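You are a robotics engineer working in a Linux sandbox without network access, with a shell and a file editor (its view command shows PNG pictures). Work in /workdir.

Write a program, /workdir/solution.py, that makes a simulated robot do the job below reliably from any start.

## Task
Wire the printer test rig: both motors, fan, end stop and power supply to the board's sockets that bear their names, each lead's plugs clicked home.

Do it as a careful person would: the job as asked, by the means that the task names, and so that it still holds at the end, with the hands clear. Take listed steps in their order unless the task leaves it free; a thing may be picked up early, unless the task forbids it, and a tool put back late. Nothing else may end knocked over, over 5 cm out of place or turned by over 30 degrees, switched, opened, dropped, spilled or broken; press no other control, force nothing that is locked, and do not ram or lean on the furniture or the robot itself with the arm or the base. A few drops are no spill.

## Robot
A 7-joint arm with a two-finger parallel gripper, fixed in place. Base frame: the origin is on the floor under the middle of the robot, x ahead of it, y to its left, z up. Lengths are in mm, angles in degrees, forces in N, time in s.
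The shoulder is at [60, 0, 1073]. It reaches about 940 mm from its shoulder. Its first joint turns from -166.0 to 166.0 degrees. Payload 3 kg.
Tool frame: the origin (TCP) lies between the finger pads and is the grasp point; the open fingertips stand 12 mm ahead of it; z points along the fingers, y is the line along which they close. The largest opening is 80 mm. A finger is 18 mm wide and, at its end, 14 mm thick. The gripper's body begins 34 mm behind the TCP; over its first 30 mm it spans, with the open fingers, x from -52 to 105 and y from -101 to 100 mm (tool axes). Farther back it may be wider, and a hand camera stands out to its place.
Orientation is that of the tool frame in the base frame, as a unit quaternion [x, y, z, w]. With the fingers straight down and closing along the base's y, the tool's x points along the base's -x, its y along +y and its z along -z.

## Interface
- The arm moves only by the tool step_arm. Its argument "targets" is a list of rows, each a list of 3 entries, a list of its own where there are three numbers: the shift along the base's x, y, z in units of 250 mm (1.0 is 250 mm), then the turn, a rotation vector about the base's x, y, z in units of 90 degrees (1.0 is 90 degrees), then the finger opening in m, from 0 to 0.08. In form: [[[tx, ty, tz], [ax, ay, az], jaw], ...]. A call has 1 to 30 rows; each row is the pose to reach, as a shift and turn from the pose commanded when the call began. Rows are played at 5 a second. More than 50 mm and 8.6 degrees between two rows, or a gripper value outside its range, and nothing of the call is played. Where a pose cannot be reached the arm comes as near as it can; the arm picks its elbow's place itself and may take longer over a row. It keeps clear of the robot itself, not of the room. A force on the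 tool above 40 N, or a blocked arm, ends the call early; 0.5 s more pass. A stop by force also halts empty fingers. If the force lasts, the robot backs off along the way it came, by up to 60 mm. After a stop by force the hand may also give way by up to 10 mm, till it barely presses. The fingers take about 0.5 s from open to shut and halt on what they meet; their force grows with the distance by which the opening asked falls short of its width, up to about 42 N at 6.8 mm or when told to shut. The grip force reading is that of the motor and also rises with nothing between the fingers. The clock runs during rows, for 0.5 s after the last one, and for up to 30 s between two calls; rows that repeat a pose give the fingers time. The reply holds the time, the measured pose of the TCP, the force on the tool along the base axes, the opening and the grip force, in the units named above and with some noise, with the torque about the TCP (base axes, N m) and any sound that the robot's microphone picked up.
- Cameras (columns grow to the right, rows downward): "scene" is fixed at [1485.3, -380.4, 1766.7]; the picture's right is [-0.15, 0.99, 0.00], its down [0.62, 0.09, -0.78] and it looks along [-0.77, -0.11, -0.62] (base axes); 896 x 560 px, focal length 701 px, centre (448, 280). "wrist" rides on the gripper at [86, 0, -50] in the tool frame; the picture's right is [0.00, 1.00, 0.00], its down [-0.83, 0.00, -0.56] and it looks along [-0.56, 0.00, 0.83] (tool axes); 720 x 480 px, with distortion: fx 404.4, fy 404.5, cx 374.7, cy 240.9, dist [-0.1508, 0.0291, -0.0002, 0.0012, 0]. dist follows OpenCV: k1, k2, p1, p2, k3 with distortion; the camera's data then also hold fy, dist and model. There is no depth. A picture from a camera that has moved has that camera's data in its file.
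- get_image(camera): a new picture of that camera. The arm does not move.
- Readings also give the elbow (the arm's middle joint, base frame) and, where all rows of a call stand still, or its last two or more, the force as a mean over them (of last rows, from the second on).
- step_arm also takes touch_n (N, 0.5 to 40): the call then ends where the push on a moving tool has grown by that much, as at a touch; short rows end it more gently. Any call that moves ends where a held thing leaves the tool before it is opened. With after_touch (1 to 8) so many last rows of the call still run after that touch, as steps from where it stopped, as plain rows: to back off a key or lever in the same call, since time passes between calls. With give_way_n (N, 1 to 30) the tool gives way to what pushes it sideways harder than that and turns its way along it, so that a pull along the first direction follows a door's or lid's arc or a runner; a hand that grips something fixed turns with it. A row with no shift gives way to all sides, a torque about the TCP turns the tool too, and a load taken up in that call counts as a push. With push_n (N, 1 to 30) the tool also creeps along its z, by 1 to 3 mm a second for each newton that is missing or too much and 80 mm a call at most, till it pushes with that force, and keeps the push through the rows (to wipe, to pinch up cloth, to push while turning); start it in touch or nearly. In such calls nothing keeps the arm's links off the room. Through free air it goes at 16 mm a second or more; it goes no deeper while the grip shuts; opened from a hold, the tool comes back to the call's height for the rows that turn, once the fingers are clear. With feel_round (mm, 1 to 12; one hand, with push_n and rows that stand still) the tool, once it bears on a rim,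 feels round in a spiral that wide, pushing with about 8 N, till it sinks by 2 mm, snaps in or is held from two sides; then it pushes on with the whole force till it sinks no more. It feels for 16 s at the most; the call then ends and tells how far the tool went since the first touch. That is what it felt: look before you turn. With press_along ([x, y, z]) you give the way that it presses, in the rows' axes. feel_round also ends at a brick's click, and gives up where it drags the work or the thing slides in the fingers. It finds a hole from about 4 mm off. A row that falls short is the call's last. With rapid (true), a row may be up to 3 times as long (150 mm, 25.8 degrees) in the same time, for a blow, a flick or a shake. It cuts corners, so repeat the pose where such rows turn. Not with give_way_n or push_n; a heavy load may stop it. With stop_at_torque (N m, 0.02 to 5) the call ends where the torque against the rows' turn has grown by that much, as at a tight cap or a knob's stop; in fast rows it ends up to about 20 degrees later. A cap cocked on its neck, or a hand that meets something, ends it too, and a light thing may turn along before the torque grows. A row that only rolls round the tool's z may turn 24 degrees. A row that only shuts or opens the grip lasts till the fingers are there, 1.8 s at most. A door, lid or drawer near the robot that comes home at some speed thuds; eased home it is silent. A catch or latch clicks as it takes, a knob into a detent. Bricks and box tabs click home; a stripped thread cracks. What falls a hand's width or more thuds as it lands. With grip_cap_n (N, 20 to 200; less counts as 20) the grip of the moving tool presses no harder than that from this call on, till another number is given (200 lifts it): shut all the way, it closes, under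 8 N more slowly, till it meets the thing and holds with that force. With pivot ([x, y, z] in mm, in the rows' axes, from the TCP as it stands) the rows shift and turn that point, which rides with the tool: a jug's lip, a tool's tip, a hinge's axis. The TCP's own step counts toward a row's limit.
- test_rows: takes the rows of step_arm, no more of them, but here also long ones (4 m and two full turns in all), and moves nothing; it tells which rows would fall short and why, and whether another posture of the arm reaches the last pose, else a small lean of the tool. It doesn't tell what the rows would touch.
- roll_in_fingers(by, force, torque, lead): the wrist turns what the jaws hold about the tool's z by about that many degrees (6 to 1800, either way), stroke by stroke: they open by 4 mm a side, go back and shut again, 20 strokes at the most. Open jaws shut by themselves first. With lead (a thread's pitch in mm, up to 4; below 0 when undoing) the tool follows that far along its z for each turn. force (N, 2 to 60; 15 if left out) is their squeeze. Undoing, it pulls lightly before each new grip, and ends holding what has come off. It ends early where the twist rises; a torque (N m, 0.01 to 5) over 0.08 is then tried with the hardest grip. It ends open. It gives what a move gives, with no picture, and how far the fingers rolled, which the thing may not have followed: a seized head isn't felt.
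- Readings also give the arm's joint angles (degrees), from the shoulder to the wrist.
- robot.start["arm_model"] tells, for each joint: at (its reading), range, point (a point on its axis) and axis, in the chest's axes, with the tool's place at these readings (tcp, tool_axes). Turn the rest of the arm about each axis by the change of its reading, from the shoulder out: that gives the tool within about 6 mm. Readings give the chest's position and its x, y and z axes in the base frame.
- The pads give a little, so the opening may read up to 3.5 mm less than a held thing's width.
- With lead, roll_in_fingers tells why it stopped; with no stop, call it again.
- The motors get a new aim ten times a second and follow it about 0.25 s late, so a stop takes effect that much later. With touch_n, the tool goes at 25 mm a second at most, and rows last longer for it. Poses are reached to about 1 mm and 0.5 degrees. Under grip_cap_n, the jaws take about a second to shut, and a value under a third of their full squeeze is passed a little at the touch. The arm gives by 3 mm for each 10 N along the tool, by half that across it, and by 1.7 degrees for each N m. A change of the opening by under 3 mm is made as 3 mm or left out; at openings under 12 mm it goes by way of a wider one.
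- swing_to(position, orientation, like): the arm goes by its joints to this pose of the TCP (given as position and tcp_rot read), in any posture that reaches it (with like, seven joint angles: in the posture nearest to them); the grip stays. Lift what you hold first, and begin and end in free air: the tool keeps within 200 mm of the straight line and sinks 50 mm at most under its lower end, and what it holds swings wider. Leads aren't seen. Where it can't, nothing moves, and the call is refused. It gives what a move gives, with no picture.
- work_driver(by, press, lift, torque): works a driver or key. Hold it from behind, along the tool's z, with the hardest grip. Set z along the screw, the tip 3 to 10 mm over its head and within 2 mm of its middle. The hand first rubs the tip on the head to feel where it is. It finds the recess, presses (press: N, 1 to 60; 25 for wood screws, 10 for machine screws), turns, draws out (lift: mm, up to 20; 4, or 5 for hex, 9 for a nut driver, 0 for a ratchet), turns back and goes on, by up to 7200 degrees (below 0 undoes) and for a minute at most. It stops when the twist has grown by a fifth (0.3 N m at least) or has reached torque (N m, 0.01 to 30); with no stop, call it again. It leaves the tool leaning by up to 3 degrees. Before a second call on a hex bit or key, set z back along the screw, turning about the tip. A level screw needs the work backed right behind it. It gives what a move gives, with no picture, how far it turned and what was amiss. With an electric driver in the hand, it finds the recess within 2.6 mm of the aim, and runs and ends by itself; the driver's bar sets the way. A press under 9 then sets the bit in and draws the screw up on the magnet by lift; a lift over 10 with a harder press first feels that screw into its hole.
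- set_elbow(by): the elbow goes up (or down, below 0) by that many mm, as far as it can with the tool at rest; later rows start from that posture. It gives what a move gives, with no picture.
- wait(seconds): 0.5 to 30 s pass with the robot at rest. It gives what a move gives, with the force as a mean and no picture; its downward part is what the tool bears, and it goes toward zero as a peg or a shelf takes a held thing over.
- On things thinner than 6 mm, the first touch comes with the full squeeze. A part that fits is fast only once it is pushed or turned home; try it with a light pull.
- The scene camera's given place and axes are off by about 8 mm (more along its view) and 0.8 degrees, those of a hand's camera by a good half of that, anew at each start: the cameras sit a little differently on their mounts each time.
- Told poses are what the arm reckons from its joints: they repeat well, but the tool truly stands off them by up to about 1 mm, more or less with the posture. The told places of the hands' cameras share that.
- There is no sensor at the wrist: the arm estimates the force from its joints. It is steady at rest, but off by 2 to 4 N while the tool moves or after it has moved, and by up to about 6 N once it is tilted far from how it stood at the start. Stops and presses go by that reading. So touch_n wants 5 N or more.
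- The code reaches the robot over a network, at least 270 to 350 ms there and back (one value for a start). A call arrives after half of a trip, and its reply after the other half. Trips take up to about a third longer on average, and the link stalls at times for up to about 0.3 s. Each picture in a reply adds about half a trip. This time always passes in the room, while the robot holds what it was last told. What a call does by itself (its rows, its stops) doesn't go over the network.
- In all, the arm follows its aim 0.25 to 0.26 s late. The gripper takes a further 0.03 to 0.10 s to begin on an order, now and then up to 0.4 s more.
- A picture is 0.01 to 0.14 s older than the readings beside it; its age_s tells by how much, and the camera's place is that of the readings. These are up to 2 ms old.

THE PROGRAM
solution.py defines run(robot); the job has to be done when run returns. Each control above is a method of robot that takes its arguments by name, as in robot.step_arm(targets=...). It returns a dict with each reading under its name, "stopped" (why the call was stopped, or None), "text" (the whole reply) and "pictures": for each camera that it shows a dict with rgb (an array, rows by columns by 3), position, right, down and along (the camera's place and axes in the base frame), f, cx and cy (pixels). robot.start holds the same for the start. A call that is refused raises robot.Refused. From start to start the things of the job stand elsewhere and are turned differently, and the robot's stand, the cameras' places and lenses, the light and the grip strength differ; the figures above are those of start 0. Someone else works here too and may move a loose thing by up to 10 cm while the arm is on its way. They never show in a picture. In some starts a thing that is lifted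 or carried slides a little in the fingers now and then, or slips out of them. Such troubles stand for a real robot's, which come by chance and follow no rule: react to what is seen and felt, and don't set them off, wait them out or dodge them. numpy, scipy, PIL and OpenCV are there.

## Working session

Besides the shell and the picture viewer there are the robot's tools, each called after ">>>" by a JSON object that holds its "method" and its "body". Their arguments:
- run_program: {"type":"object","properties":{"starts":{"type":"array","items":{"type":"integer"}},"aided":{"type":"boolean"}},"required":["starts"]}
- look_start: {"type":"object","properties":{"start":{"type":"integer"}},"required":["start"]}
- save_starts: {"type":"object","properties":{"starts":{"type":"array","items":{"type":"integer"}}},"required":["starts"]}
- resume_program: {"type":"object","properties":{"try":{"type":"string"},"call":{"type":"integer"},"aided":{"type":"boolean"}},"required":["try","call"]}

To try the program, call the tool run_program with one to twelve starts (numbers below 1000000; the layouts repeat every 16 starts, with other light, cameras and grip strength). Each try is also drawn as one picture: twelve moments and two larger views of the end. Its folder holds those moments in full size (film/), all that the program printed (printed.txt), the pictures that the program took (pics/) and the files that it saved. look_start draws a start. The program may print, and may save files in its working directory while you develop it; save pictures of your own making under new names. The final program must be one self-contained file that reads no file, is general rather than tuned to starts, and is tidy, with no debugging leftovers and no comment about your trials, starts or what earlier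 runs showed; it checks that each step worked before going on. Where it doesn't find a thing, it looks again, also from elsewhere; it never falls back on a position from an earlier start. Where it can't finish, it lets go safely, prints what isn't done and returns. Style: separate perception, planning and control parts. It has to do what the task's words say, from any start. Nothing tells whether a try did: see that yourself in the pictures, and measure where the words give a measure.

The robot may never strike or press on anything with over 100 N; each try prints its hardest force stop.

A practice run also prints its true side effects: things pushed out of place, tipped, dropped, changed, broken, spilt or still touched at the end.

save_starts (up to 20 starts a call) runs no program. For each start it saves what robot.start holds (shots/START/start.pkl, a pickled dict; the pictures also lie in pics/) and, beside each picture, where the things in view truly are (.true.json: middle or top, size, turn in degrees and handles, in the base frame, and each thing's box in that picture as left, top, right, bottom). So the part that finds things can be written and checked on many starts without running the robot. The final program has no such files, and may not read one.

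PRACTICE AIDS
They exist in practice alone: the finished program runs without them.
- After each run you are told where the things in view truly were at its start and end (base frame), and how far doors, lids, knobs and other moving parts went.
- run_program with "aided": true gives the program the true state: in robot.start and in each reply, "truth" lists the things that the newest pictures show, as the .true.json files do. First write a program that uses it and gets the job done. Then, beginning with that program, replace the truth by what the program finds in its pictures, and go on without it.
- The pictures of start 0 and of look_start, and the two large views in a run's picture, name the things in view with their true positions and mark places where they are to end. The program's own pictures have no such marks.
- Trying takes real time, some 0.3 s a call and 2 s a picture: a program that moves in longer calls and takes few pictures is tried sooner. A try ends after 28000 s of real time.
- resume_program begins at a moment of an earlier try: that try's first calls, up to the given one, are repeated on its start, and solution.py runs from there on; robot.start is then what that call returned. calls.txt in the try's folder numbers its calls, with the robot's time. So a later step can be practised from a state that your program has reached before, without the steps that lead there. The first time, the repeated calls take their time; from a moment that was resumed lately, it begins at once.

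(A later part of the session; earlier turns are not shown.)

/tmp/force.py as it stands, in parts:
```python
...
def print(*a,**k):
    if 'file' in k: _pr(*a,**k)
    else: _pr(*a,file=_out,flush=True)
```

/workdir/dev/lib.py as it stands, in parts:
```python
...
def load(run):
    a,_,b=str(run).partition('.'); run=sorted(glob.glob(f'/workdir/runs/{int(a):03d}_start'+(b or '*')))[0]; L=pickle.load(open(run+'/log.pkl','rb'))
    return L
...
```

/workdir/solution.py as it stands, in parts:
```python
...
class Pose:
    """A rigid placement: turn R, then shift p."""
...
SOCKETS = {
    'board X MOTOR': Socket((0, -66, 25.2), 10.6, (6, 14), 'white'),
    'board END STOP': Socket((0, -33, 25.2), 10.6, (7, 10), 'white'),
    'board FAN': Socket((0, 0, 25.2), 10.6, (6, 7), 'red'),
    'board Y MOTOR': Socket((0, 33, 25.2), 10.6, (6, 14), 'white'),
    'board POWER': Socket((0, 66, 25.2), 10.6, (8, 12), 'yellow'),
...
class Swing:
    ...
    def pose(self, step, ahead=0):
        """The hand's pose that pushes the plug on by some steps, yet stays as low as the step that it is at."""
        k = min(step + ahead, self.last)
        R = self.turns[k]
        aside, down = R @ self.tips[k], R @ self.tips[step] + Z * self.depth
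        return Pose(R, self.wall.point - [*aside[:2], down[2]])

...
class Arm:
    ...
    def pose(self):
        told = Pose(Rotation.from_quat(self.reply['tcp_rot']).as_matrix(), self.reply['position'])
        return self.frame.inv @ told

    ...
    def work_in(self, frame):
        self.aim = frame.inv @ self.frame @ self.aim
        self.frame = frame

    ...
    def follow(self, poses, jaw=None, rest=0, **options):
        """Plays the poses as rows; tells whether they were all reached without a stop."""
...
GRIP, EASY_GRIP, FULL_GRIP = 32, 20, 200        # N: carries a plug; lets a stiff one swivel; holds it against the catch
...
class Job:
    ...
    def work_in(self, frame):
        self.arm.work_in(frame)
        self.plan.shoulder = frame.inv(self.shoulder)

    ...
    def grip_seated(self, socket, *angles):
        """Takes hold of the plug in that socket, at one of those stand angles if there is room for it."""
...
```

```bash
cd /workdir && sed -n 1388,1550p solution.py; sed -n 1715,1782p solution.py; sed -n 1876,2100p solution.py; cat dev/hook.py dev/mk.sh
```

```text
# The job
# ======================================================================================================

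class Setback(Exception):
    """A step didn't work; the job may go on with another try."""


class OutOfReach(Setback):
    """A plug can't be had where it lies."""


SEARCH = [(40, 300, 0), (40, -330, 0), (40, 0, 20), (40, -480, 0), (40, 450, 0), (140, 260, 0), (140, -300, 0)]
OFF_CENTRE = 165                                # a plug seen so far from the middle of a look gets a look of its own
ABOVE_CORDS = 210                               # the fingertips pass over the wired leads from this height on
HANGING = np.array([48, 0, -205.0])             # where a lead's other plug hangs from a level hand with no yaw
# From where that plug would be level with the ground: the hand's way that tips it over on to its broad side.
TOPPLE = np.array([(0, 0, 50), (0, 0, 22), (-10, 0, 10), (-22, 0, -2), (-36, 0, -20), (-48, 0, -45)], float)
LANE = 260                                      # how far at least from the rig's middle a lead is put down
SAFE_BENCH = (-460, 352)                        # from where to where along y that may be: the bench ends on the left
TURNS, TRIES = 4, 20                            # how often a lead is taken on, and how many tries it has each time
SEARCHES = 6                                    # after so many vain searches in a row a lead counts as lost
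FIRM = 95                                       # mm2: with less of it between the pads, a plug is picked again
GRIP, EASY_GRIP, FULL_GRIP = 32, 20, 200        # N: carries a plug; lets a stiff one swivel; holds it against the catch
# Where the nose feels for a socket's mouth, off the aim: the camera is least sure along its line of sight.
PROBES = [(0, 0), (2, 0), (-2, 0), (4, 0), (-4, 0), (1, 1.6), (1, -1.6), (-1.5, 1.6), (-1.5, -1.6), (6, 0), (-6, 0)]
# The push (N) and the plug's tilt, try by try: the catch only takes a plug that is straight to a few degrees.
PUSHES = [(16, 0), (16, 4), (16, -4), (17, 8), (17, -8), (20, 0), (20, 5), (20, -5), (20, 12), (20, -12)]


class Job:
    def __init__(self, robot):
        self.arm = Arm(robot)
        self.shoulder = np.add(robot.start['chest position'], robot.start['arm_model']['point'][1])
        self.plan = Planner(self.shoulder)
        self.tool_from_camera = camera_pose(robot.start['pictures']['wrist']).inv @ self.arm.pose
        self.mount, self.gains = Pose(), np.ones(3)
        self.lead = LEADS[0]                    # the lead that is being wired
        self.held = None                        # the pose of its plug in the tool frame
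        self.places = {}                        # where a lead's loose plug was last seen or put
        self.lanes = {}                         # how far to the left a lead has its place on the bench
        self.search = list(SEARCH)              # where else to look, the last place that had a lead first
        self.layings = Counter()                # how often a lead has been taken out to be laid another way
        self.tangles = Counter()                # how often a lead has been caught on the hand
        self.searches = Counter()               # how many searches for a lead in a row have come to nothing
        self.missed = []                        # the grasps that have led to nothing
        self.blocked = []                       # the swings where something was in the way
        self.loosened = set()                   # the sockets whose plugs may have been pulled off their catches
        self.pops = 0                           # the plugs that were heard coming out and are accounted for

    @property
    def tether(self):
        return self.plan.tether(self.lead)

    def points(self, opening=0.0):
        """The hand and the plug in it."""
        hand = hand_points(max(self.arm.width, opening))
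        return hand if self.held is None else np.concatenate([hand, self.held(plug_points(self.lead))])

    # ---- moving

    def go(self, *waypoints, mm=45.0, **options):
        poses, last = [], self.arm.aim
        for pose in waypoints:
            if norm(pose.p - last.p) + norm(pose.R - last.R) > 0.01:
                poses += self.plan.between(last, pose, mm)
            last = pose
        return self.arm.follow(map(self.plan.drawn_in, poses), **options)

    def move(self, *waypoints, **options):
        if not self.go(*waypoints, **options):
            raise Setback(self.arm.hitch)

    def travel(self, goal, least=0.0, via=(), **options):
        """Goes there over whatever stands between, or by the waypoints given; no lower than least on the way."""
        start, plan = self.arm.aim, self.plan
        points = self.points(options.get('jaw', 0))
        if not via and norm(goal.p - start.p) + norm(turn_vector(goal.R @ start.R.T)) < 50:
            self.move(*plan.way(start, goal, points, least), **options)
        else:
            way = [*via, goal] if via else plan.way(plan.level(start), plan.level(goal), points, least)
            self.move(*plan.levelled([start, *way]), goal, **options)

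    def rise(self, height):
        """Goes straight up; a hand that turned low down would sweep its camera under the wired cords."""
        self.move(self.plan.eased(self.arm.aim + Z * max(0, height - self.arm.aim.p[2])), mm=30)

    def carry(self, goal):
        """Takes the held plug there; a cord that is fast is drawn out first, lest its slack catch on the turning hand."""
        start, tether, via = self.arm.aim, self.tether, []
        far = norm((goal.p - start.p)[:2]) > 50 or abs(winding(goal, tether) - winding(start, tether)) > 30
        if tether is not None and far:
            yaw = hand_angles(goal.R)[0]
            self.rise(125)
            via = [Pose(hand_turn(yaw), tether + turn(Z, yaw) @ [-50, 0, 145]), goal + Z * max(0, 125 - goal.p[2])]
        self.travel(goal, via=via, mm=30)

    def carry_hanging(self, goal, spot, doubts=False):
        """Lifts the whole lead by the held plug, lays its other plug down at the spot and goes on to the goal.

        With doubts, it goes on only if that plug is seen to hang free.
        """
        self.rise(150)
        start, hanging = self.arm.aim, turn(Z, hand_angles(goal.R)[0]) @ HANGING
        low = Pose(goal.R, spot - hanging)
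        height = ABOVE_CORDS - 30 if self.plan.plugged and start.p[1] * low.p[1] < 0 else 100
        up, over = (Pose(pose.R, [*pose.p[:2], height - HANGING[2]]) for pose in (start, low))
        self.travel(self.plan.level(over), via=[up], mm=35, rest=5)
        view, below = self.view(), self.arm.aim.p + hanging
        seen = find_hanging(view, self.lead, below)
        if seen is not None:
            # A bow fore or aft comes out of the cord as it goes slack; one to the side stays.
            sideways = goal.R[:, 1]
            low = low + sideways * np.clip(sideways @ (below - seen), -50, 50)
        elif doubts and view.shows(below, 30):
            self.tangles[self.lead] += 1
            raise Setback('its other plug does not hang free')
        toppling = [low + shift for shift in TOPPLE]
        way = goal.p - toppling[-1].p
        arc = [toppling[-1] + way * [np.sin(a), np.sin(a), 1 - np.cos(a)] for a in np.linspace(0, np.pi / 2, 11)[1:-1]]
        self.travel(goal, via=toppling + arc, mm=25)
        self.places[self.lead] = spot

    def shed(self):
        """Wipes off on to the bench a lead that may have caught on the back of the hand."""
        arm, plan = self.arm, self.plan
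        spot = np.array([10, LANE if arm.aim.p[1] > 0 else -320, 40])
        tipped = plan.tipped(spot)
        self.travel(plan.level(Pose(tipped.R, spot + Z * 40)), ABOVE_CORDS + 60, jaw=30)
        self.go(tipped, tipped + Y * -60, mm=20, touch_n=15)
        self.go(plan.eased(arm.aim + Z * 120), mm=30)

    def unwind(self):
        """The shoulder winds up over many moves; this sets it straight again, high above the rig."""
        arm, plan = self.arm, self.plan
        high = plan.level(Pose(DOWN, [-40, np.clip(arm.aim.p[1], -200, 200), 330]))
        joints, bearing = arm.reply['joint angles'], plan.posture(arm.aim).azimuth + heading(arm.frame.R[:, 0])
        if abs(joints[0] - bearing) > 65 or abs(joints[2]) > 75:
            self.travel(high, ABOVE_CORDS)
            arm.change_posture(plan.plain_joints(high) + np.eye(7)[0] * heading(arm.frame.R[:, 0]))

    # ---- looking

    def view(self):
        arm = self.arm
        view = View(arm.picture(), arm.frame, self.mount, self.gains)
        view.add_hand(arm.frame.inv @ view.told @ self.tool_from_camera, arm.width)
        return view

    def look(self, target, distance=260, yaw=0):
        """Three views of a place, side by side."""
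        self.unwind()
        middle = self.plan.view(target, distance, yaw)
        side = middle.R[:, 1] * 75 * (np.sign(middle.R[:, 1] @ (self.arm.aim.p - middle.p)) or 1)
        poses = [self.plan.eased(pose) for pose in (middle + side, middle, middle + -side)]
        self.travel(poses[0], ABOVE_CORDS, jaw=80)
        views = [self.view()]
        for pose in poses[1:]:
            self.go(pose)
            views.append(self.view())
        return views

    def work_in(self, frame):
        self.arm.work_in(frame)
        """How far to the left the lead can be put down: in its own place, but well clear of the rig."""
        lane = self.lanes.get(self.lead, LANE)
        return np.clip(np.copysign(max(abs(lane), LANE), lane), *SAFE_BENCH)

    def reach(self, pose):
        """Feels its way to the pose; tells whether it got there, or nearly."""
        near = pose + pose.R[:, 2] * -3
        poses = self.plan.between(self.arm.aim, near, 5) + self.plan.between(near, pose, 1.1)
        return self.arm.follow(poses, touch_n=8) or norm(self.arm.pose.p - pose.p) < 4.5

    def shut(self):
        """Shuts the fingers; if they run up on something, a little higher."""
        if not self.arm.follow([], jaw=0, rest=1, grip_cap_n=GRIP):
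            self.arm.follow([self.arm.aim + Z], rest=2)

    def take(self, pose, width, held):
        """Shuts the fingers on a plug of that width, which is to be so held with the hand at that pose."""
        arm = self.arm
        if not self.reach(pose):
            raise Setback('something is in the way of the fingers')
        self.shut()
        if not arm.grips or abs(arm.width - width + 0.5) > 1.5:
            raise Setback('the fingers did not close squarely on the plug')
        self.held = arm.pose.inv @ pose @ held

    def release(self, spare=4.5, then=None, rise=90):
        """Lets go and draws the hand out along its fingers; then it rises, with that opening."""
        arm = self.arm
        arm.follow([Pose(arm.aim.R, arm.pose.p)])
        arm.follow([], jaw=max(arm.width, 11) + spare, rest=1)
        self.held = None
        if arm.aim.p[2] < ABOVE_CORDS:
            self.go(arm.aim + arm.aim.R[:, 2] * -25, mm=12)
            self.go(self.plan.eased(arm.aim + Z * rise), mm=30, jaw=then)

    def grip_seated(self, socket, *angles):
        """Takes hold of the plug in that socket, at one of those stand angles if there is room for it."""
        plan = self.plan
        plan.plugged.discard(socket)
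        holds = [(home, upright(angle)) for angle in (*angles, plan.plug_angle(socket))
                 for home in plan.insertions(upright(angle), socket)]
        openings = [opening for opening in (32, 26) if holds and plan.clearance(holds[0][0](hand_points(opening))) > 0]
        plan.plugged.add(socket)
        if not holds:
            raise Setback('the plug can not be reached in its socket')
        home, held = holds[0]
        self.travel(home + home.R[:, 2] * -35, ABOVE_CORDS, jaw=max(openings, default=20))
        for aside in (1.2, -1.2, 3, -3, None):
            if self.reach(home) or aside is None:
                break
            home = holds[0][0] + Y * aside
            self.move(home + home.R[:, 2] * -30, mm=10)
        self.take(home, 16, held)

    def vacate(self, socket):
        self.plan.plugged.discard(socket)
        self.loosened.discard(socket)

    def unplug(self, socket, angle):
        self.grip_seated(socket, angle)
        pops = self.arm.sounds['pop']
        self.vacate(socket)
        self.move(self.arm.aim + Z * 25, mm=5)
        self.pops += min(1, self.arm.sounds['pop'] - pops)
        self.measure((1.5, 6))

    def put_down(self):
        """Lays the held plug down on a free, level place."""
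    def home(self, socket):
        """The hand's pose with the held plug home in the socket; where room is short, with the plug a little aslant."""
        tip = self.held(Z * NOSE_LENGTH)
        for R in (turn(Y, aslant) for aslant in (0, -4, 4, -8, 8, -12, 12)):
            homes = self.plan.insertions(Pose(R, tip - R @ tip) @ self.held, socket, self.tether)
            if homes:
                return homes[0]
        raise Setback('the plug can not go in as it is held')

    def insert(self, socket, sweep=0):
        """Takes the held plug to the socket and pushes it in; tells whether it clicked home."""
        arm = self.arm
        self.carry(self.home(socket) + Z * 20)
        arm.follow([], rest=2, grip_cap_n=FULL_GRIP)
        mouth = find_mouth(self.measure((1, 4)), socket, Pose(), 3)
        if not (self.plan.insertions(self.held, socket) or self.plan.stands(self.held, socket)):
            return False
        home = self.home(socket)
        sideways = home.R[:, 1]
        if mouth is not None:
            home = home + sideways * (sideways @ (mouth - SOCKETS[socket].top))
        if sweep:
            self.sweep(home, X * sweep)
        home = self.feel_mouth(home)
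        if home and self.push(home):
            self.plan.plugged.add(socket)
            self.missed.clear()
            self.release()
            return True
        self.move(Pose(arm.aim.R, arm.pose.p) + Z * 20, mm=5)
        self.measure((2.5, 10))
        if self.held(PLUG_MIDDLE)[2] < 3.5:
            raise Setback('the plug has slid back between the pads')
        return False

    def sweep(self, home, way):
        """Draws the nose that way close over the socket, which pushes off a cord that lies there."""
        poses = [home + way * along + Z * up for along, up in ((-22, 30), (-22, 9.5), (22, 9.5), (0, 9.5))]
        if min(self.plan.clearance(pose(self.points())) for pose in poses) > 0.5 and max(map(self.plan.strain, poses)) < 1:
            self.move(*poses, mm=6)

    def feel_mouth(self, home, nearer=4):
        """Sets the nose down lightly here and there; gives the home pose over the place where it sinks in.

        If it touches nothing, the plug is taken to be that much nearer to the camera than it seemed.
        """
        arm = self.arm
        shifts = np.array(PROBES) @ [np.cross(home.R[:, 1], Z), home.R[:, 1]]
        heights = []
        for shift in shifts:
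            self.set_down(home + shift)
            heights.append(arm.pose.p[2] - home.p[2])
            if heights[-1] < 3.6:
< truncated lines 285-328 >
..., lead):
        return [name for name in (lead.board, lead.device) if name not in self.plan.plugged - self.loosened]

    def connect(self, anew):
        """Brings one more plug of the lead home; anew, it first takes up the whole lead, even out of its socket."""
        lead, plan = self.lead, self.plan
        taken = {lead.board, lead.device} & plan.plugged
        loosened = taken & self.loosened
        if loosened or (taken and not anew):
            socket, parking = min(loosened or self.open_ends(lead)), None
        else:
            self.layings[lead] += len(taken)
            layings = plan.layings(lead)
            socket, parking = layings[self.layings[lead] % len(layings)]
        if loosened or (taken and anew):
            self.unplug(min(loosened or taken), plan.plug_angle(socket))
        else:
            if anew and not self.draw_clear():
                self.lay_out(self.pinch_cord())
            self.pick(socket)
        if not plan.takes(socket, held_across(self.held)):
            raise Setback('the plug can not go in as it is held')
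        for sweep in (0, 1, -1):
            for margin in (2.2, 3.0, 4.0):
                if not plan.stands(self.held, socket):
                    self.stand_up(socket, margin)
            if parking is not None and not (sweep and self.is_over(socket)):
                self.carry_hanging(self.home(socket) + Z * 20, parking, doubts=self.tangles[lead] < 2)
            if self.insert(socket, sweep):
                return
        raise Setback('the plug did not click home')

    def wire(self, lead):
        """Goes on till both plugs are home; where one fails and fails, the lead is laid anew."""
        self.lead, failures = lead, 0
        for _ in range(TRIES):
            if not self.open_ends(lead) or self.searches[lead] >= SEARCHES:
                return
            anew = failures >= 3
            try:
                self.connect(anew)
                failures, doubt = 0, False
            except Setback as setback:
                print(f'{lead.name}: {setback}')
                failures = 0 if anew else failures + (3 if isinstance(setback, OutOfReach) else 1)
                doubt = anew and self.tether is not None
                self.let_go()
            if doubt or self.arm.sounds['pop'] > self.pops:
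                self.check()

    def set_aside(self, lead):
        """Takes a lead that is still loose over to the left of the rig."""
        self.lead, self.lanes[lead] = lead, LANE
        for _ in range(3):
            if self.tether is not None or self.places.get(lead, -Y)[1] > 0:
                return
            try:
                self.pick(lead.board)
                self.put_down()
            except Setback as setback:
                print(f'{lead.name}: {setback}')
                self.let_go()

    def feels_plug(self, socket):
        """Whether the fingers find a plug in that socket; None where they can't get to it."""
        try:
            self.grip_seated(socket)
            found = True
        except Setback:
            found = False if self.arm.width < 9 else None
        self.release()
        return found

    def check(self):
        """Looks which plugs are still in their sockets, and feels for those that are in doubt."""
        plan, popped = self.plan, self.arm.sounds['pop'] > self.pops
        if popped:
            self.shed()
        self.pops = self.arm.sounds['pop']
        views, pulled = self.look((35, 0, 30), 290), []
        ends = [(lead, socket) for lead in LEADS for socket in (lead.board, lead.device) if socket in plan.plugged]
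        for lead, socket in ends:
            state = socket_state(views, lead, socket)
            if state == 'filled' or (state == 'hidden' and not popped):
                continue
            felt = self.feels_plug(socket)
            if felt is False or (felt is None and state == 'empty'):
                print(f'{lead.name}: it has come out of {socket}')
                self.vacate(socket)
                self.places[lead] = np.array(SOCKETS[socket].top)
                pulled.append(lead)
        if popped and ends:
            # A pull on a cord acts on both its plugs; one that stays in its socket may still be off its catch.
            pulled = pulled or [max(ends, key=lambda end: askew(views, *end))[0]]
            self.loosened |= {socket for lead, socket in ends if lead in pulled} & plan.plugged

    def wire_all(self):
        """Wires the first lead that is not in, again and again, till a check of the whole rig finds nothing amiss."""
        self.find_rig()
        turns, checked = Counter(), False
        while turns[None] < 2 * TURNS:
            lead = next((lead for lead in LEADS if self.open_ends(lead) and turns[lead] < TURNS), None)
            if checked and not lead:
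                break
            turns[lead] += 1
            try:
                if lead and lead.device == 'END STOP':
                    # The power lead lies where this one needs room.
                    self.set_aside(LEADS[-1])
                if lead:
                    self.wire(lead)
                else:
                    self.check()
                checked = not lead
            except Exception as trouble:        # whatever it is, the hand lets go and the next turn begins
                print(f'A turn was cut short: {trouble}')
                self.let_go()
        self.go(self.plan.level(Pose(self.arm.aim.R, [*self.arm.aim.p[:2], ABOVE_CORDS + 60])))


def run(robot):
    job = Job(robot)
    try:
        job.wire_all()
    except Setback as trouble:
        print(f'Stopped: {trouble}')
        job.let_go()
    undone = [f'{lead.name} at {socket}' for lead in LEADS for socket in job.open_ends(lead)]
    print('Not done: ' + ', '.join(undone) if undone else 'All ten plugs have clicked home.')


# ---------------- development hook
import pickle,time,traceback
np.set_printoptions(precision=1,suppress=True,linewidth=220)
DBG={}; LOG=[]; G={}; CL=None
def _truth(col=''):
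    out=[]; F=G['job'].arm.frame
    for t in G.get('truth') or []:
        if t['name'].endswith('plug') and t['name'].startswith(col):
            y=np.radians(t['yaw']); ti=np.radians(t['tilt']); a=np.array([np.sin(y)*np.sin(ti),-np.cos(y)*np.sin(ti),-np.cos(ti)])
            out.append((F.inv(np.array(t['centre'])+[0,0,.3])-F.R.T@a*.5,F.R.T@a,t))
    return out
def _now(): return f"[{G['n']}|{G['job'].arm.reply['time_s']:.0f}]"
class _R:
    def __init__(s,r): s.r=r; s.start=r.start
    def __getattr__(s,k):
        f=getattr(s.r,k)
        if k=='Refused': return f
        def g(**kw):
            try: r=f(**kw)
            except s.r.Refused as e: print('   REFUSED',k,str(e)[:200]); raise
            G['n']+=1
            if k=='get_image':
                G['truth']=r.get('truth'); j=G.get('job'); p=dict(r['pictures'][kw['camera']])
                p['rgb']=cv2.imencode('.png',p['rgb'])[1]
                LOG.append(dict(pic=p,cam=kw['camera'],n=G['n'],step=G.get('step'),truth=G['truth'],tool=(j.arm.pose.R,j.arm.pose.p),width=j.arm.width,frame=(j.arm.frame.R,j.arm.frame.p),mount=(j.mount.R,j.mount.p),gains=j.gains,plugged=set(j.plan.plugged)))
            elif k in('step_arm','swing_to','set_elbow'):
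                a=G['job'].arm; P=a.frame.inv(r['position']); st=r['stopped'] or ('SHORT' if 'out of reach' in r['text'] else None); h=r.get('heard')
                print(G['n'],G.get('step'),round(r['time_s'],1),len(kw['targets']) if k=='step_arm' else (k,np.round(kw.get('like',0))),kw.get('touch_n',''),P,hand_angles(a.frame.R.T@Rotation.from_quat(r['tcp_rot']).as_matrix()),'F',a.frame.R.T@np.array(r.get('mean force',r['ft_force'])),r['width'],r['grip_force'],np.round(r['joint angles']),'|',re.sub(r'(?m)^(time_s|position|tcp_rot|ft_force|moment|width|grip_force|joint angles|elbow|chest \w+|mean force|joints allow[^:]*):.*$','',r['text']).replace('\n',' ').strip()[:300],file=CL,flush=True)
                if st or (h and 'snap' not in str(h)) or G.get('push') and 'mean force' in r:
                    print(f"     [{G['n']}]",P,'F',a.frame.R.T@np.array(r.get('mean force',r['ft_force'])),'w',r['width'],r['grip_force'],(st or '')[:70],h or '')
            return r
        return g
def _wrap(cls,name,after=None):
    f=getattr(cls,name) if cls else globals()[name]
    def g(*a,**k):
        old=G.get('step')
        if cls is Job and name!='measure':
            G['step']=name+' '+a[0].lead.colour+' '+' '.join(x for x in a[1:] if isinstance(x,str)); print(_now(),G['step'])
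        try: r=f(*a,**k)
        finally: G['step']=old
        if after: after(r,*a,**k)
        return r
    if cls: setattr(cls,name,g)
    else: globals()[name]=g
def _P(p): return (p.R,p.p)
def _plugs(r,views,lead,*a):
    r=[Sighting(p,G['sc'].get(id(p),0)) for p in r]
    LOG[-1].setdefault('plugs',[]).extend((lead.colour,_P(s.pose),s.score) for s in r)
    for s in r:
        m=s.pose(PLUG_MIDDLE); t=min(_truth(lead.colour),key=lambda t:norm(t[0]-m),default=None)
        print(f"   #{len(LOG)-1} plug",m,'dir',round(heading(s.pose.R[:,2])),'dip',round(-np.degrees(np.arcsin(s.pose.R[2,2]))),'roll',round(np.degrees(np.arctan2(abs(s.pose.R[2,0]),abs(s.pose.R[2,1])))),f'sc {s.score:.2f}',*(('err',m-t[0],round(np.degrees(np.arccos(min(1,t[1]@s.pose.R[:,2]))))) if t else ()))
    if not r: print(f"   #{len(LOG)-1} none; truth",[t[0] for t in _truth(lead.colour)])
def _beta(tool,t,held):
    out=[]
    for a in (t[1],t[1]*[-1,-1,1]):
        a=tool.R.T@a; a=a*np.sign(a@[.7,0,.7]); out.append(round(np.degrees(np.arctan2(a[0],a[2]))))
    return out
def _held(r,view,lead,exp,width,doubt): G['fits'].append((exp,r))
def _grasp(g,pl,plug,mates,others,*a):
    print('   grasp',*((hand_angles(g.pose.R),g.pose.p,'open',round(g.opening),'w',g.width,'cost',round(g.cost,1),'others',len(others)) if g else (None,)))
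def _walls(r,*a):
    if (G.get('step') or '').startswith('stand'): print('   wall',r and (r.wall.point.round().tolist(),round(hand_angles(r.turns[0])[1]),float(round(r.depth,1)),r.last)); G['sw']=[]
_sa=Swing.step_at
def _sa2(s,p):
    k=_sa(s,p); a=G['job'].arm; G.setdefault('sw',[]).append(f"{k}/{p.p[1]-a.aim.p[1]:.0f}/{a.force[1]:.0f}/{a.reply['grip_force']:.0f}"); return k
Swing.step_at=_sa2
_me=Job.measure
def _me2(j,*a):
    if G.get('sw'): print('   swing',*G.pop('sw'))
    G['fits']=[]; v=_me(j,*a); m=j.held(PLUG_MIDDLE); LOG[-1]['tool']=_P(v.tool); ex,sc,d=G['fits'][0][0],[f[1].score for f in G['fits'] if f[1].pose is j.held][0],a[0]
    LOG[-1]['held']=(j.lead.colour,_P(ex),_P(j.held),d,sc); t=min(_truth(j.lead.colour),key=lambda t:norm(t[0]-v.tool.p),default=None)
    print(f"   #{len(LOG)-1} held",m[::2],round(stand_angle(j.held)),'sc',*[f'{f[1].score:.2f}'+(f'@{stand_angle(f[1].pose):.0f}' if len(G['fits'])>1 else '') for f in G['fits']],f'w {j.arm.width:.0f} exp',ex(PLUG_MIDDLE)[::2],round(stand_angle(ex)),*(('true',v.tool.inv(t[0])[::2],_beta(v.tool,t,j.held)) if t else ()))
    return v
Job.measure=_me2
_tr=Job.travel
def _tr2(j,*a,**k):
    _tr(j,*a,**k)
    if k.get('rest')==5 and HANG:
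        v=j.view(); print(f"   #{len(LOG)-1} hanging",[t[0]-j.arm.pose.p for t in _truth(j.lead.colour) if norm(t[0]-j.arm.pose.p)>30],hand_angles(j.arm.pose.R))
_wrap(None,'free_strand',lambda r,*a: r[1] is None or print('   crossing',round(r[0]),r[1])); _wrap(Planner,'pinch',lambda r,p,s,l,e,m: print('   pinch',len(s),len(l),r and (r.p,hand_angles(r.R))))
_wrap(None,'touches_other',lambda r,*a: r and print('   touches'))
G['sc']={}; _wrap(None,'fit_plug',lambda r,*a:G['sc'].__setitem__(id(r.pose),r.score))
_wrap(None,'rides',lambda r,v,l: r and print(f'   #{len(LOG)-1} rides',[t[0] for t in _truth(l.colour)]))
_wrap(None,'find_hanging',lambda r,v,l,e: print(f'   #{len(LOG)-1} hanging',r if r is None else r-e))
_cp=Arm.change_posture
def _cp2(a,j): o=np.round(a.reply['joint angles']); _cp(a,j); print('   posture',o,'->',np.round(a.reply['joint angles']))
Arm.change_posture=_cp2
_init=Job.__init__
def _i(s,r): G['job']=s; _init(s,r)
Job.__init__=_i
for _n in ('pick','stand_up','insert','put_down','unplug','check','shed','pinch_cord','lay_out','draw_clear'):
    if hasattr(Job,_n): _wrap(Job,_n)
_wrap(Job,'find_rig',lambda r,j:print('   rig',j.arm.frame.p,round(heading(j.arm.frame.R[:,0]),2),'mount',j.mount.p,np.round(turn_vector(j.mount.R),2).tolist(),np.round(j.gains,2).tolist()))
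_wrap(None,'socket_state',lambda r,v,l,s: r=='filled' or print('   state',s,r)); _wrap(None,'find_plugs',_plugs); _wrap(None,'find_held',_held); _wrap(Planner,'grasp',_grasp); _wrap(Planner,'swing',_walls)
def _take(r,j,*a): print('   took w',j.arm.width,'f',j.arm.reply['grip_force'],'off',j.arm.pose.p-a[0].p)
_wrap(None,'find_mouth',lambda r,v,n,*a: print('   mouth',None if r is None else r-SOCKETS[n].top) if (G.get('step') or '').startswith('insert') else None)
_fm=Job.feel_mouth; _sd=Job.set_down; _pu=Job.push
def _sd2(j,h): _sd(j,h); G.setdefault('zs',[]).append(round(float(j.arm.pose.p[2]-h.p[2]),1))
def _fm2(j,h,n=4):
    G['zs']=G['zs'] if n==0 else []; r=_fm(j,h,n); print('   probes',G['zs'],'->',None if r is None else r.p[:2]-h.p[:2],'hand',hand_angles(h.R)); return r
def _pu2(j,h):
    G['push']=0; G['zs']=[]; out=[]; n=j.arm.note
    def n2(r): x=n(r); out.append(f"{(j.arm.pose@j.held)(Z*7)[2]-(h@j.held)(Z*7)[2]:.1f}/{j.arm.force[2]:.0f}"); return x
    j.arm.note=n2
    try: r=_pu(j,h)
    finally: del j.arm.note
    print('   push',*out,r,'grip',j.arm.reply['grip_force']); return r
Job.feel_mouth=_fm2; Job.set_down=_sd2; Job.push=_pu2
_t=Job.take
def _t2(j,*a):
    try: _t(j,*a)
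    finally: _take(0,j,*a)
Job.take=_t2
_lg=Job.let_go
class Enough(Exception): pass
def _lg2(j):
    G['setbacks']=G.get('setbacks',0)+1
    if G['setbacks']>MAXSET: raise Enough()
    _lg(j)
Job.let_go=_lg2; MAXSET=25
_run=run
def run(robot):
    global CL
    G['n']=0; t=time.process_time(); CL=open('calls.log','w')
    try: _run(_R(robot))
    except Exception: traceback.print_exc(limit=-2)
    finally:
        _R(robot).get_image(camera='scene')
        pickle.dump(LOG,open('log.pkl','wb')); print('cpu',round(time.process_time()-t),'\n'+' '*DOTS+'.')
DOTS=4000
def resumed(robot,run,idx,colour):
    robot.start.setdefault('pictures',{})['wrist']=robot.r.get_image(camera='wrist')['pictures']['wrist']
    if 'arm_model' not in robot.start: robot.start['arm_model']=pickle.load(open('/workdir/shots/1/start.pkl','rb'))['arm_model']
    job=Job(robot); e=pickle.load(open(f'/workdir/runs/{run}/log.pkl','rb'))[idx]
    job.work_in(Pose(*e['frame'])); job.mount=Pose(*e['mount']); job.gains=e['gains']; job.plan.plugged=set(e['plugged'])
    job.lead=next(l for l in LEADS if l.colour==colour)
    if 'held' in e: job.held=Pose(*e['held'][2]); job.arm.jaw=0
    return job
#!/bin/bash
cd /workdir; if [ "$1" = final ]; then cat src/*.py > solution.py; else cat src/*.py dev/hook.py $1 > solution.py; fi; python3 -c "exec(open('solution.py').read())" && wc -l solution.py
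```

```bash
cd /workdir && sed -n 1302,1386p solution.py; sed -n 1549,1576p solution.py; sed -n 1941,1972p solution.py; python3 - <<'E'
import pickle,glob
for f in sorted(glob.glob('runs/087_*/log.pkl'))[:2]:
    e=pickle.load(open(f,'rb'))[-2]; print(f,e['frame'][1],e['mount'][1],e['gains'])
E
cat > dev/probe.py <<'E'


def run(robot):
    np.set_printoptions(precision=1, suppress=True)
    robot.start.setdefault('pictures', {})['wrist'] = robot.get_image(camera='wrist')['pictures']['wrist']
    if 'arm_model' not in robot.start:
        import pickle
        robot.start['arm_model'] = pickle.load(open('/workdir/shots/1/start.pkl', 'rb'))['arm_model']
    job = Job(robot)
    job.work_in(Pose(np.eye(3), [663.2, -105.2, 879.8]))
    job.plan.plugged = set(SOCKETS)
    arm = job.arm
    try:
        job.grip_seated('Y MOTOR')
    except Setback as s:
        print('setback', s)
    print('gripped', arm.width, arm.pose.p, dict(arm.sounds))
    arm.follow([], rest=3, grip_cap_n=FULL_GRIP)
    robot.get_image(camera='wrist')
    print('firm', arm.width, arm.force, dict(arm.sounds))
    for k in range(12):
        arm.follow([arm.aim + Z * 1.0], rest=3)
        print(k, arm.pose.p, arm.force, dict(arm.sounds))
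    robot.get_image(camera='wrist')
E
cat dev/final_088.py dev/probe.py > solution.py
```

```text
class Arm:
    """Moves the hand through poses that are given in the working frame."""

    def __init__(self, robot):
        self.robot = robot
        self.reply = robot.start
        self.frame = Pose()
        self.jaw = min(80.0, self.reply['width'])
        self.aim = self.pose
        self.sounds = Counter()
        self.hitch = None                       # why the last move ended early

    @property
    def pose(self):
        told = Pose(Rotation.from_quat(self.reply['tcp_rot']).as_matrix(), self.reply['position'])
        return self.frame.inv @ told

    @property
    def width(self):
        return self.reply['width']

    @property
    def grips(self):
        return self.width > 8 and self.width - self.jaw > 0.5 and self.reply['grip_force'] > 5

    @property
    def pinches(self):
        """Whether the shut fingers hold something as thin as a cord."""
        return self.jaw == 0 and 1.2 < self.width <= 8

    @property
    def force(self):
        return self.frame.R.T @ np.asarray(self.reply.get('mean force', self.reply['ft_force']), float)

    def work_in(self, frame):
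        self.aim = frame.inv @ self.frame @ self.aim
        self.frame = frame

    def row(self, pose):
        shift = self.frame.R @ (pose.p - self.aim.p) / 250
        swing = self.frame.R @ turn_vector(pose.R @ self.aim.R.T) / 90
        return [shift.tolist(), swing.tolist(), self.jaw / 1000]

    def note(self, reply):
        """Takes in the reply to a move; tells whether the move came to its end."""
        self.reply = reply
        self.sounds.update(re.findall('snap|pop', str(reply.get('heard', ''))))
        self.hitch = reply['stopped'] or ('a pose is out of reach' if 'out of reach' in reply['text'] else None)
        if self.hitch:
            self.aim = self.pose
        return not self.hitch

    def follow(self, poses, jaw=None, rest=0, **options):
        """Plays the poses as rows; tells whether they were all reached without a stop."""
        if jaw is not None:
            self.jaw = float(np.clip(jaw, 0, 80))
        poses = list(poses) or [self.aim]
        poses += poses[-1:] * rest
        while poses:
            n = 1
            while n < min(30, len(poses)) and norm(turn_vector(poses[n].R @ self.aim.R.T)) < 165:
                n += 1
            try:
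                reply = self.robot.step_arm(targets=[self.row(pose) for pose in poses[:n]], **options)
            except self.robot.Refused as refusal:
                self.hitch = str(refusal)
                return False
            if not self.note(reply):
                return False
            self.aim, poses = poses[n - 1], poses[n:]
        return True

    def change_posture(self, joints):
        """Keeps the hand's pose and takes the posture that is nearest to those joint angles, if there is a way."""
        try:
            self.note(self.robot.swing_to(position=list(self.reply['position']), orientation=list(self.reply['tcp_rot']),
                                          like=[float(angle) for angle in joints]))
        except self.robot.Refused:
            pass
        self.aim = self.pose

    def picture(self, camera='wrist'):
        return self.robot.get_image(camera=camera)['pictures'][camera]


    def work_in(self, frame):
        self.arm.work_in(frame)
        self.plan.shoulder = frame.inv(self.shoulder)

    def find_rig(self):
        arm = self.arm
        lookouts = [Pose(hand_turn(yaw), turn(Z, yaw) @ [reach, 0, BENCH_HEIGHT + 370])
                    for reach in (520, 420) for yaw in (0, -35, 35, -70, 70)]
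        for least, lookout in [(2.7, None)] + list(itertools.product((2.7, 1.8), lookouts)):
            if lookout:
                self.go(lookout)
            spotted = spot_rig(arm.picture() if lookout else arm.robot.start['pictures']['wrist'], least)
            if not spotted:
                continue
            self.work_in(rig_pose(*spotted[0]))
            pictures = []
            for yaw, lean, y in ((-55, 0, -20), (0, -22, 0), (55, 0, 20), (0, 15, 50), (0, 15, -50)):
                self.go(self.plan.view((35, y, 30), 270, yaw, lean), jaw=80, rest=1)
                pictures.append(arm.picture())
            survey = survey_rig(pictures, *spotted)
            if survey:
                frame, self.mount, self.gains = survey
                self.work_in(frame)
                return
            self.work_in(Pose())
        raise Setback('the rig was not found')

    def look_for_plugs(self, place):
    def set_down(self, home):
        """Brings the nose down on the socket, too lightly for the plug to slip."""
        clear = home + Z * 9.5
        self.move(Pose(home.R, [*self.arm.aim.p[:2], clear.p[2]]), clear, home + Z * 3, mm=3.3, rest=2)

    def push(self, home):
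        """Pushes the held plug against the catch and rocks it about its tip; tells whether it clicked home."""
        arm = self.arm
        snaps = arm.sounds['snap']
        self.set_down(home)
        tip = (arm.aim @ self.held)(Z * NOSE_LENGTH)
        sink, room = 0.0, min(1.5, self.plan.clearance(home(HAND_BODY)))
        for force, tilt in PUSHES[:1] + PUSHES:
            R = turn(home.R[:, 1], tilt)
            rocked = Pose(R, tip - R @ tip)
            if tilt and self.plan.clearance((rocked @ home)(HAND_BODY)) < room:
                continue
            for _ in range(2):
                sink += np.clip((force - arm.force[2]) / 3.8, -1, 3)
                self.go(rocked @ (home + Z * 3) + Z * -sink, mm=1.5, rest=2)
                if arm.sounds['snap'] > snaps or arm.hitch or arm.force[2] > force - 1.5:
                    break
            if arm.sounds['snap'] > snaps:
                self.go(arm.aim + Z * -np.clip((12 - arm.force[2]) / 3.8, 0, 2), mm=1.5, rest=1)
                return True
            if arm.hitch or arm.force[2] > force + 9 or (arm.pose @ self.held)(Z * NOSE_LENGTH)[2] < tip[2] - 3.5:
                break
        return False

    # ---- the whole job

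    def open_ends(self, lead):
runs/087_start1024/log.pkl [ 498.77903199 -365.50771625  878.24749651] [-1.21287918 -3.18944875 -1.04835315] [0.97442404 1.0096135  1.01657708]
runs/087_start444/log.pkl [563.55272016  95.8468075  880.22342213] [ 1.76376117 -4.12269967 -0.46518292] [0.96805176 0.9965816  1.03832777]
```

>>> {"method": "resume_program", "body": {"try": "088_start1043", "call": 600}}

```text
start 1043: the program ran to its end; ended at 1144 s after 20 calls; force stops 0; side effects: rig green lead b is still touched; rig red lead is still touched; picture: runs/089_start1043/film.png
truly, at the start (base frame, mm): green motor lead middle [831.0, 220.0, 883.0]; green plug middle [758.0, 245.0, 885.0], turned -91.0 degrees; green plug middle [757.0, 197.0, 885.0], turned -91.0 degrees; red fan lead middle [720.0, 156.0, 883.0]; red plug middle [646.0, 174.0, 885.0], turned -85.0 degrees; red plug middle [650.0, 126.0, 885.0], turned -85.0 degrees; yellow power lead middle [747.0, -349.0, 883.0]; yellow plug middle [676.0, -318.0, 885.0], turned -97.0 degrees; yellow plug middle [673.0, -366.0, 885.0], turned -96.0 degrees; white switch lead middle [805.0, -394.0, 884.0]; white plug middle [728.0, -386.0, 886.0], turned -78.0 degrees; white plug middle [739.0, -434.0, 885.0], turned -76.0 degrees; blue motor lead middle [689.0, -555.0, 883.0]; blue plug middle [616.0, -533.0, 885.0], turned -89.0 degrees; blue plug middle [617.0, -581.0, 885.0], turned -89.0 degrees
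truly, at the end (base frame, mm): green motor lead middle [724.0, -108.0, 959.0]; green plug middle [746.0, -143.0, 963.0], turned 89.0 degrees; red fan lead middle [718.0, -143.0, 951.0]; red plug middle [726.0, -209.0, 914.0], turned -89.0 degrees; red plug middle [664.0, -105.0, 915.0], turned -92.0 degrees; yellow plug middle [663.0, -39.0, 915.0], turned -90.0 degrees; white switch lead middle [675.0, -192.0, 983.0]; white plug middle [663.0, -138.0, 915.0], turned -90.0 degrees; white plug middle [662.0, -233.0, 914.0], turned -90.0 degrees; blue motor lead middle [706.0, -117.0, 954.0]; blue plug middle [746.0, -63.0, 950.0], turned -91.0 degrees; blue plug middle [664.0, -171.0, 915.0], turned 89.0 degrees; frame corner screw middle [870.0, -228.0, 902.0], turned to 0.0 degrees (shut 0.0, open 1440.0); glass wash jar middle [890.0, -80.0, 925.0], turned -90.0 degrees; frame corner middle [901.0, -250.0, 889.0], turned -90.0 degrees; wire brush middle [890.0, 140.0, 900.0], turned -87.0 degrees
truly, parts that move: frame corner screw turns from 0 (shut) to 1440 (open) degrees: 0 at the start, 0 to 0 on the way, 0 at the end
gripped 15.5 [ 78.7 -37.3  77.5] {}
firm 15.5 [ 1.3 -1.2  2. ] {}
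0 [ 78.7 -37.3  77.5] [ 1.3 -1.3  1.9] {}
1 [ 78.7 -37.3  77.5] [ 1.6 -1.4 -1. ] {}
2 [ 78.7 -37.4  77.5] [ 0.6 -1.4 -4.4] {}
3 [ 78.8 -37.3  78.3] [-0.4 -1.3 -6.7] {}
4 [ 78.9 -37.6  82.3] [ 1.4 -1.   1.7] {'pop': 1}
5 [ 78.9 -37.6  82.2] [ 3.2 -1.1  1.2] {'pop': 1}
6 [ 78.7 -37.4  83.5] [ 2.9 -0.3  1.3] {'pop': 1}
7 [ 78.8 -37.6  84.4] [ 3.  -0.8  1. ] {'pop': 1}
8 [ 79.  -37.4  85.3] [ 2.9 -0.8  0.7] {'pop': 1}
9 [ 78.9 -37.3  86.3] [ 2.1 -1.6  1. ] {'pop': 1}
10 [ 78.8 -37.3  87.5] [ 2.5 -1.4  0.7] {'pop': 1}
11 [ 78.9 -37.3  88.4] [ 2.1 -1.9 -0.4] {'pop': 1}
```

```bash
cd /workdir && cp dev/final_088.py solution.py
```

```text
(no output)
```

```bash
cd /workdir && cmp solution.py dev/final_088.py && cmp solution.py runs/088_start1044/solution.py && echo "same as the tried version" && python3 -m py_compile solution.py && grep -n "open(\|pickle\|truth\|imwrite" solution.py; sed -n 1,18p solution.py; python3 - <<'E'
import cv2,numpy as np,glob
out=[]
for s in (1032,1033,1035,1036,1037,1038,1039,1040,1041,1042,1043,1044):
    fs=sorted(glob.glob(f'runs/088_start{s}/pics/*wrist.png'),key=lambda f:int(f.split('/')[-1].split('_')[0]))
    im=cv2.imread(fs[-2])[90:410,90:680].copy(); cv2.putText(im,str(s),(3,18),0,.7,(0,0,255),2); out.append(im)
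cv2.imwrite('v/a.png',np.vstack([np.hstack(out[i:i+3]) for i in range(0,12,3)]))
E
```

```text
same as the tried version
"""Wire the printer test rig: five leads, each from a socket of the board to the part of that name.

The plugs lie flat and the sockets face up.  So each plug is picked from above, stood up between the
finger pads by drawing its nose along an upright face of the rig, measured in the hand and pushed home
till it is heard to click.  At the end the hand camera checks that all the sockets are still filled.

Lengths are in mm and angles in degrees.  Once the rig is found, everything is in the rig's frame: the
origin on the bench under the board's middle socket, x towards the motors, y along the row, z up.
"""
import itertools
import re
from collections import Counter, namedtuple

import cv2
import numpy as np
from scipy.optimize import least_squares
from scipy.spatial.transform import Rotation
```

View /workdir/v/a.png

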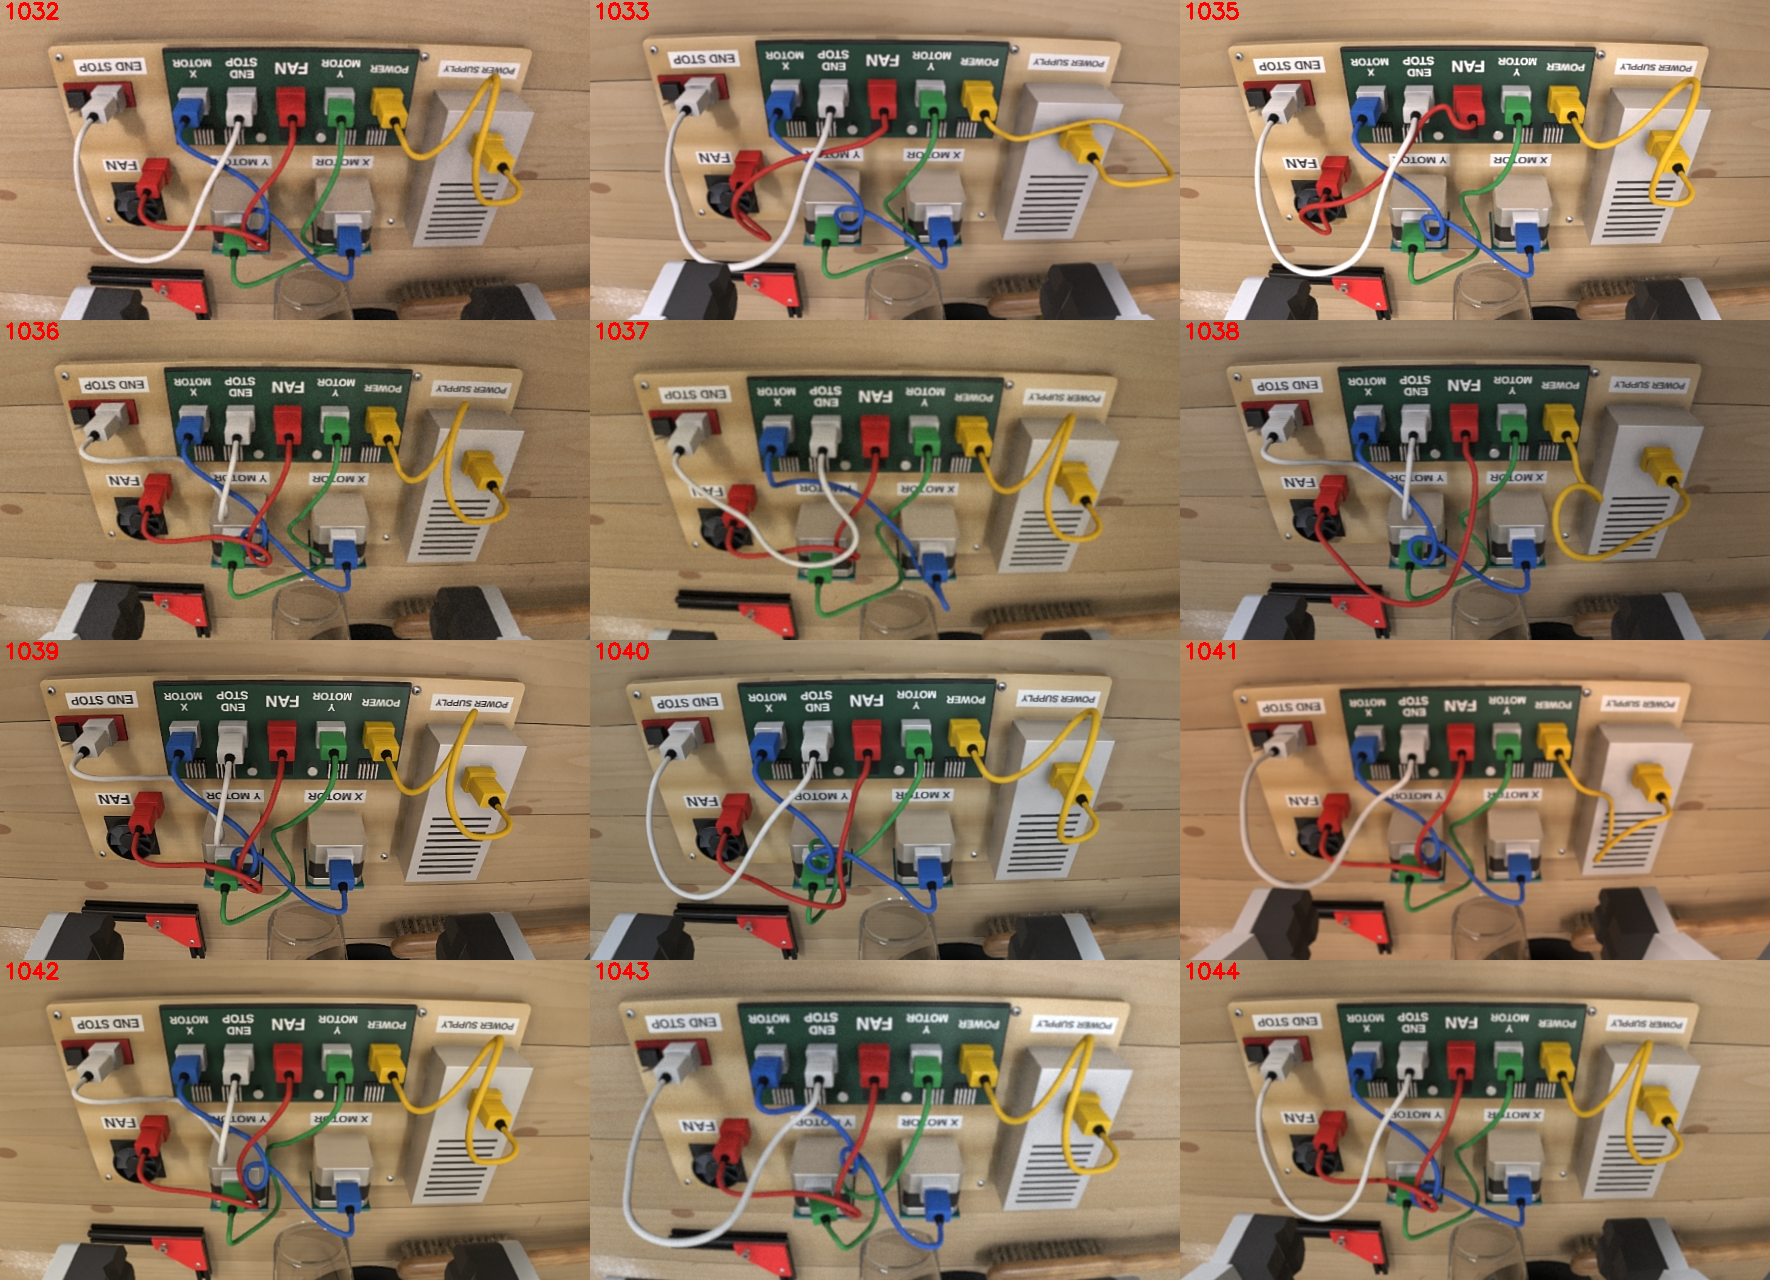

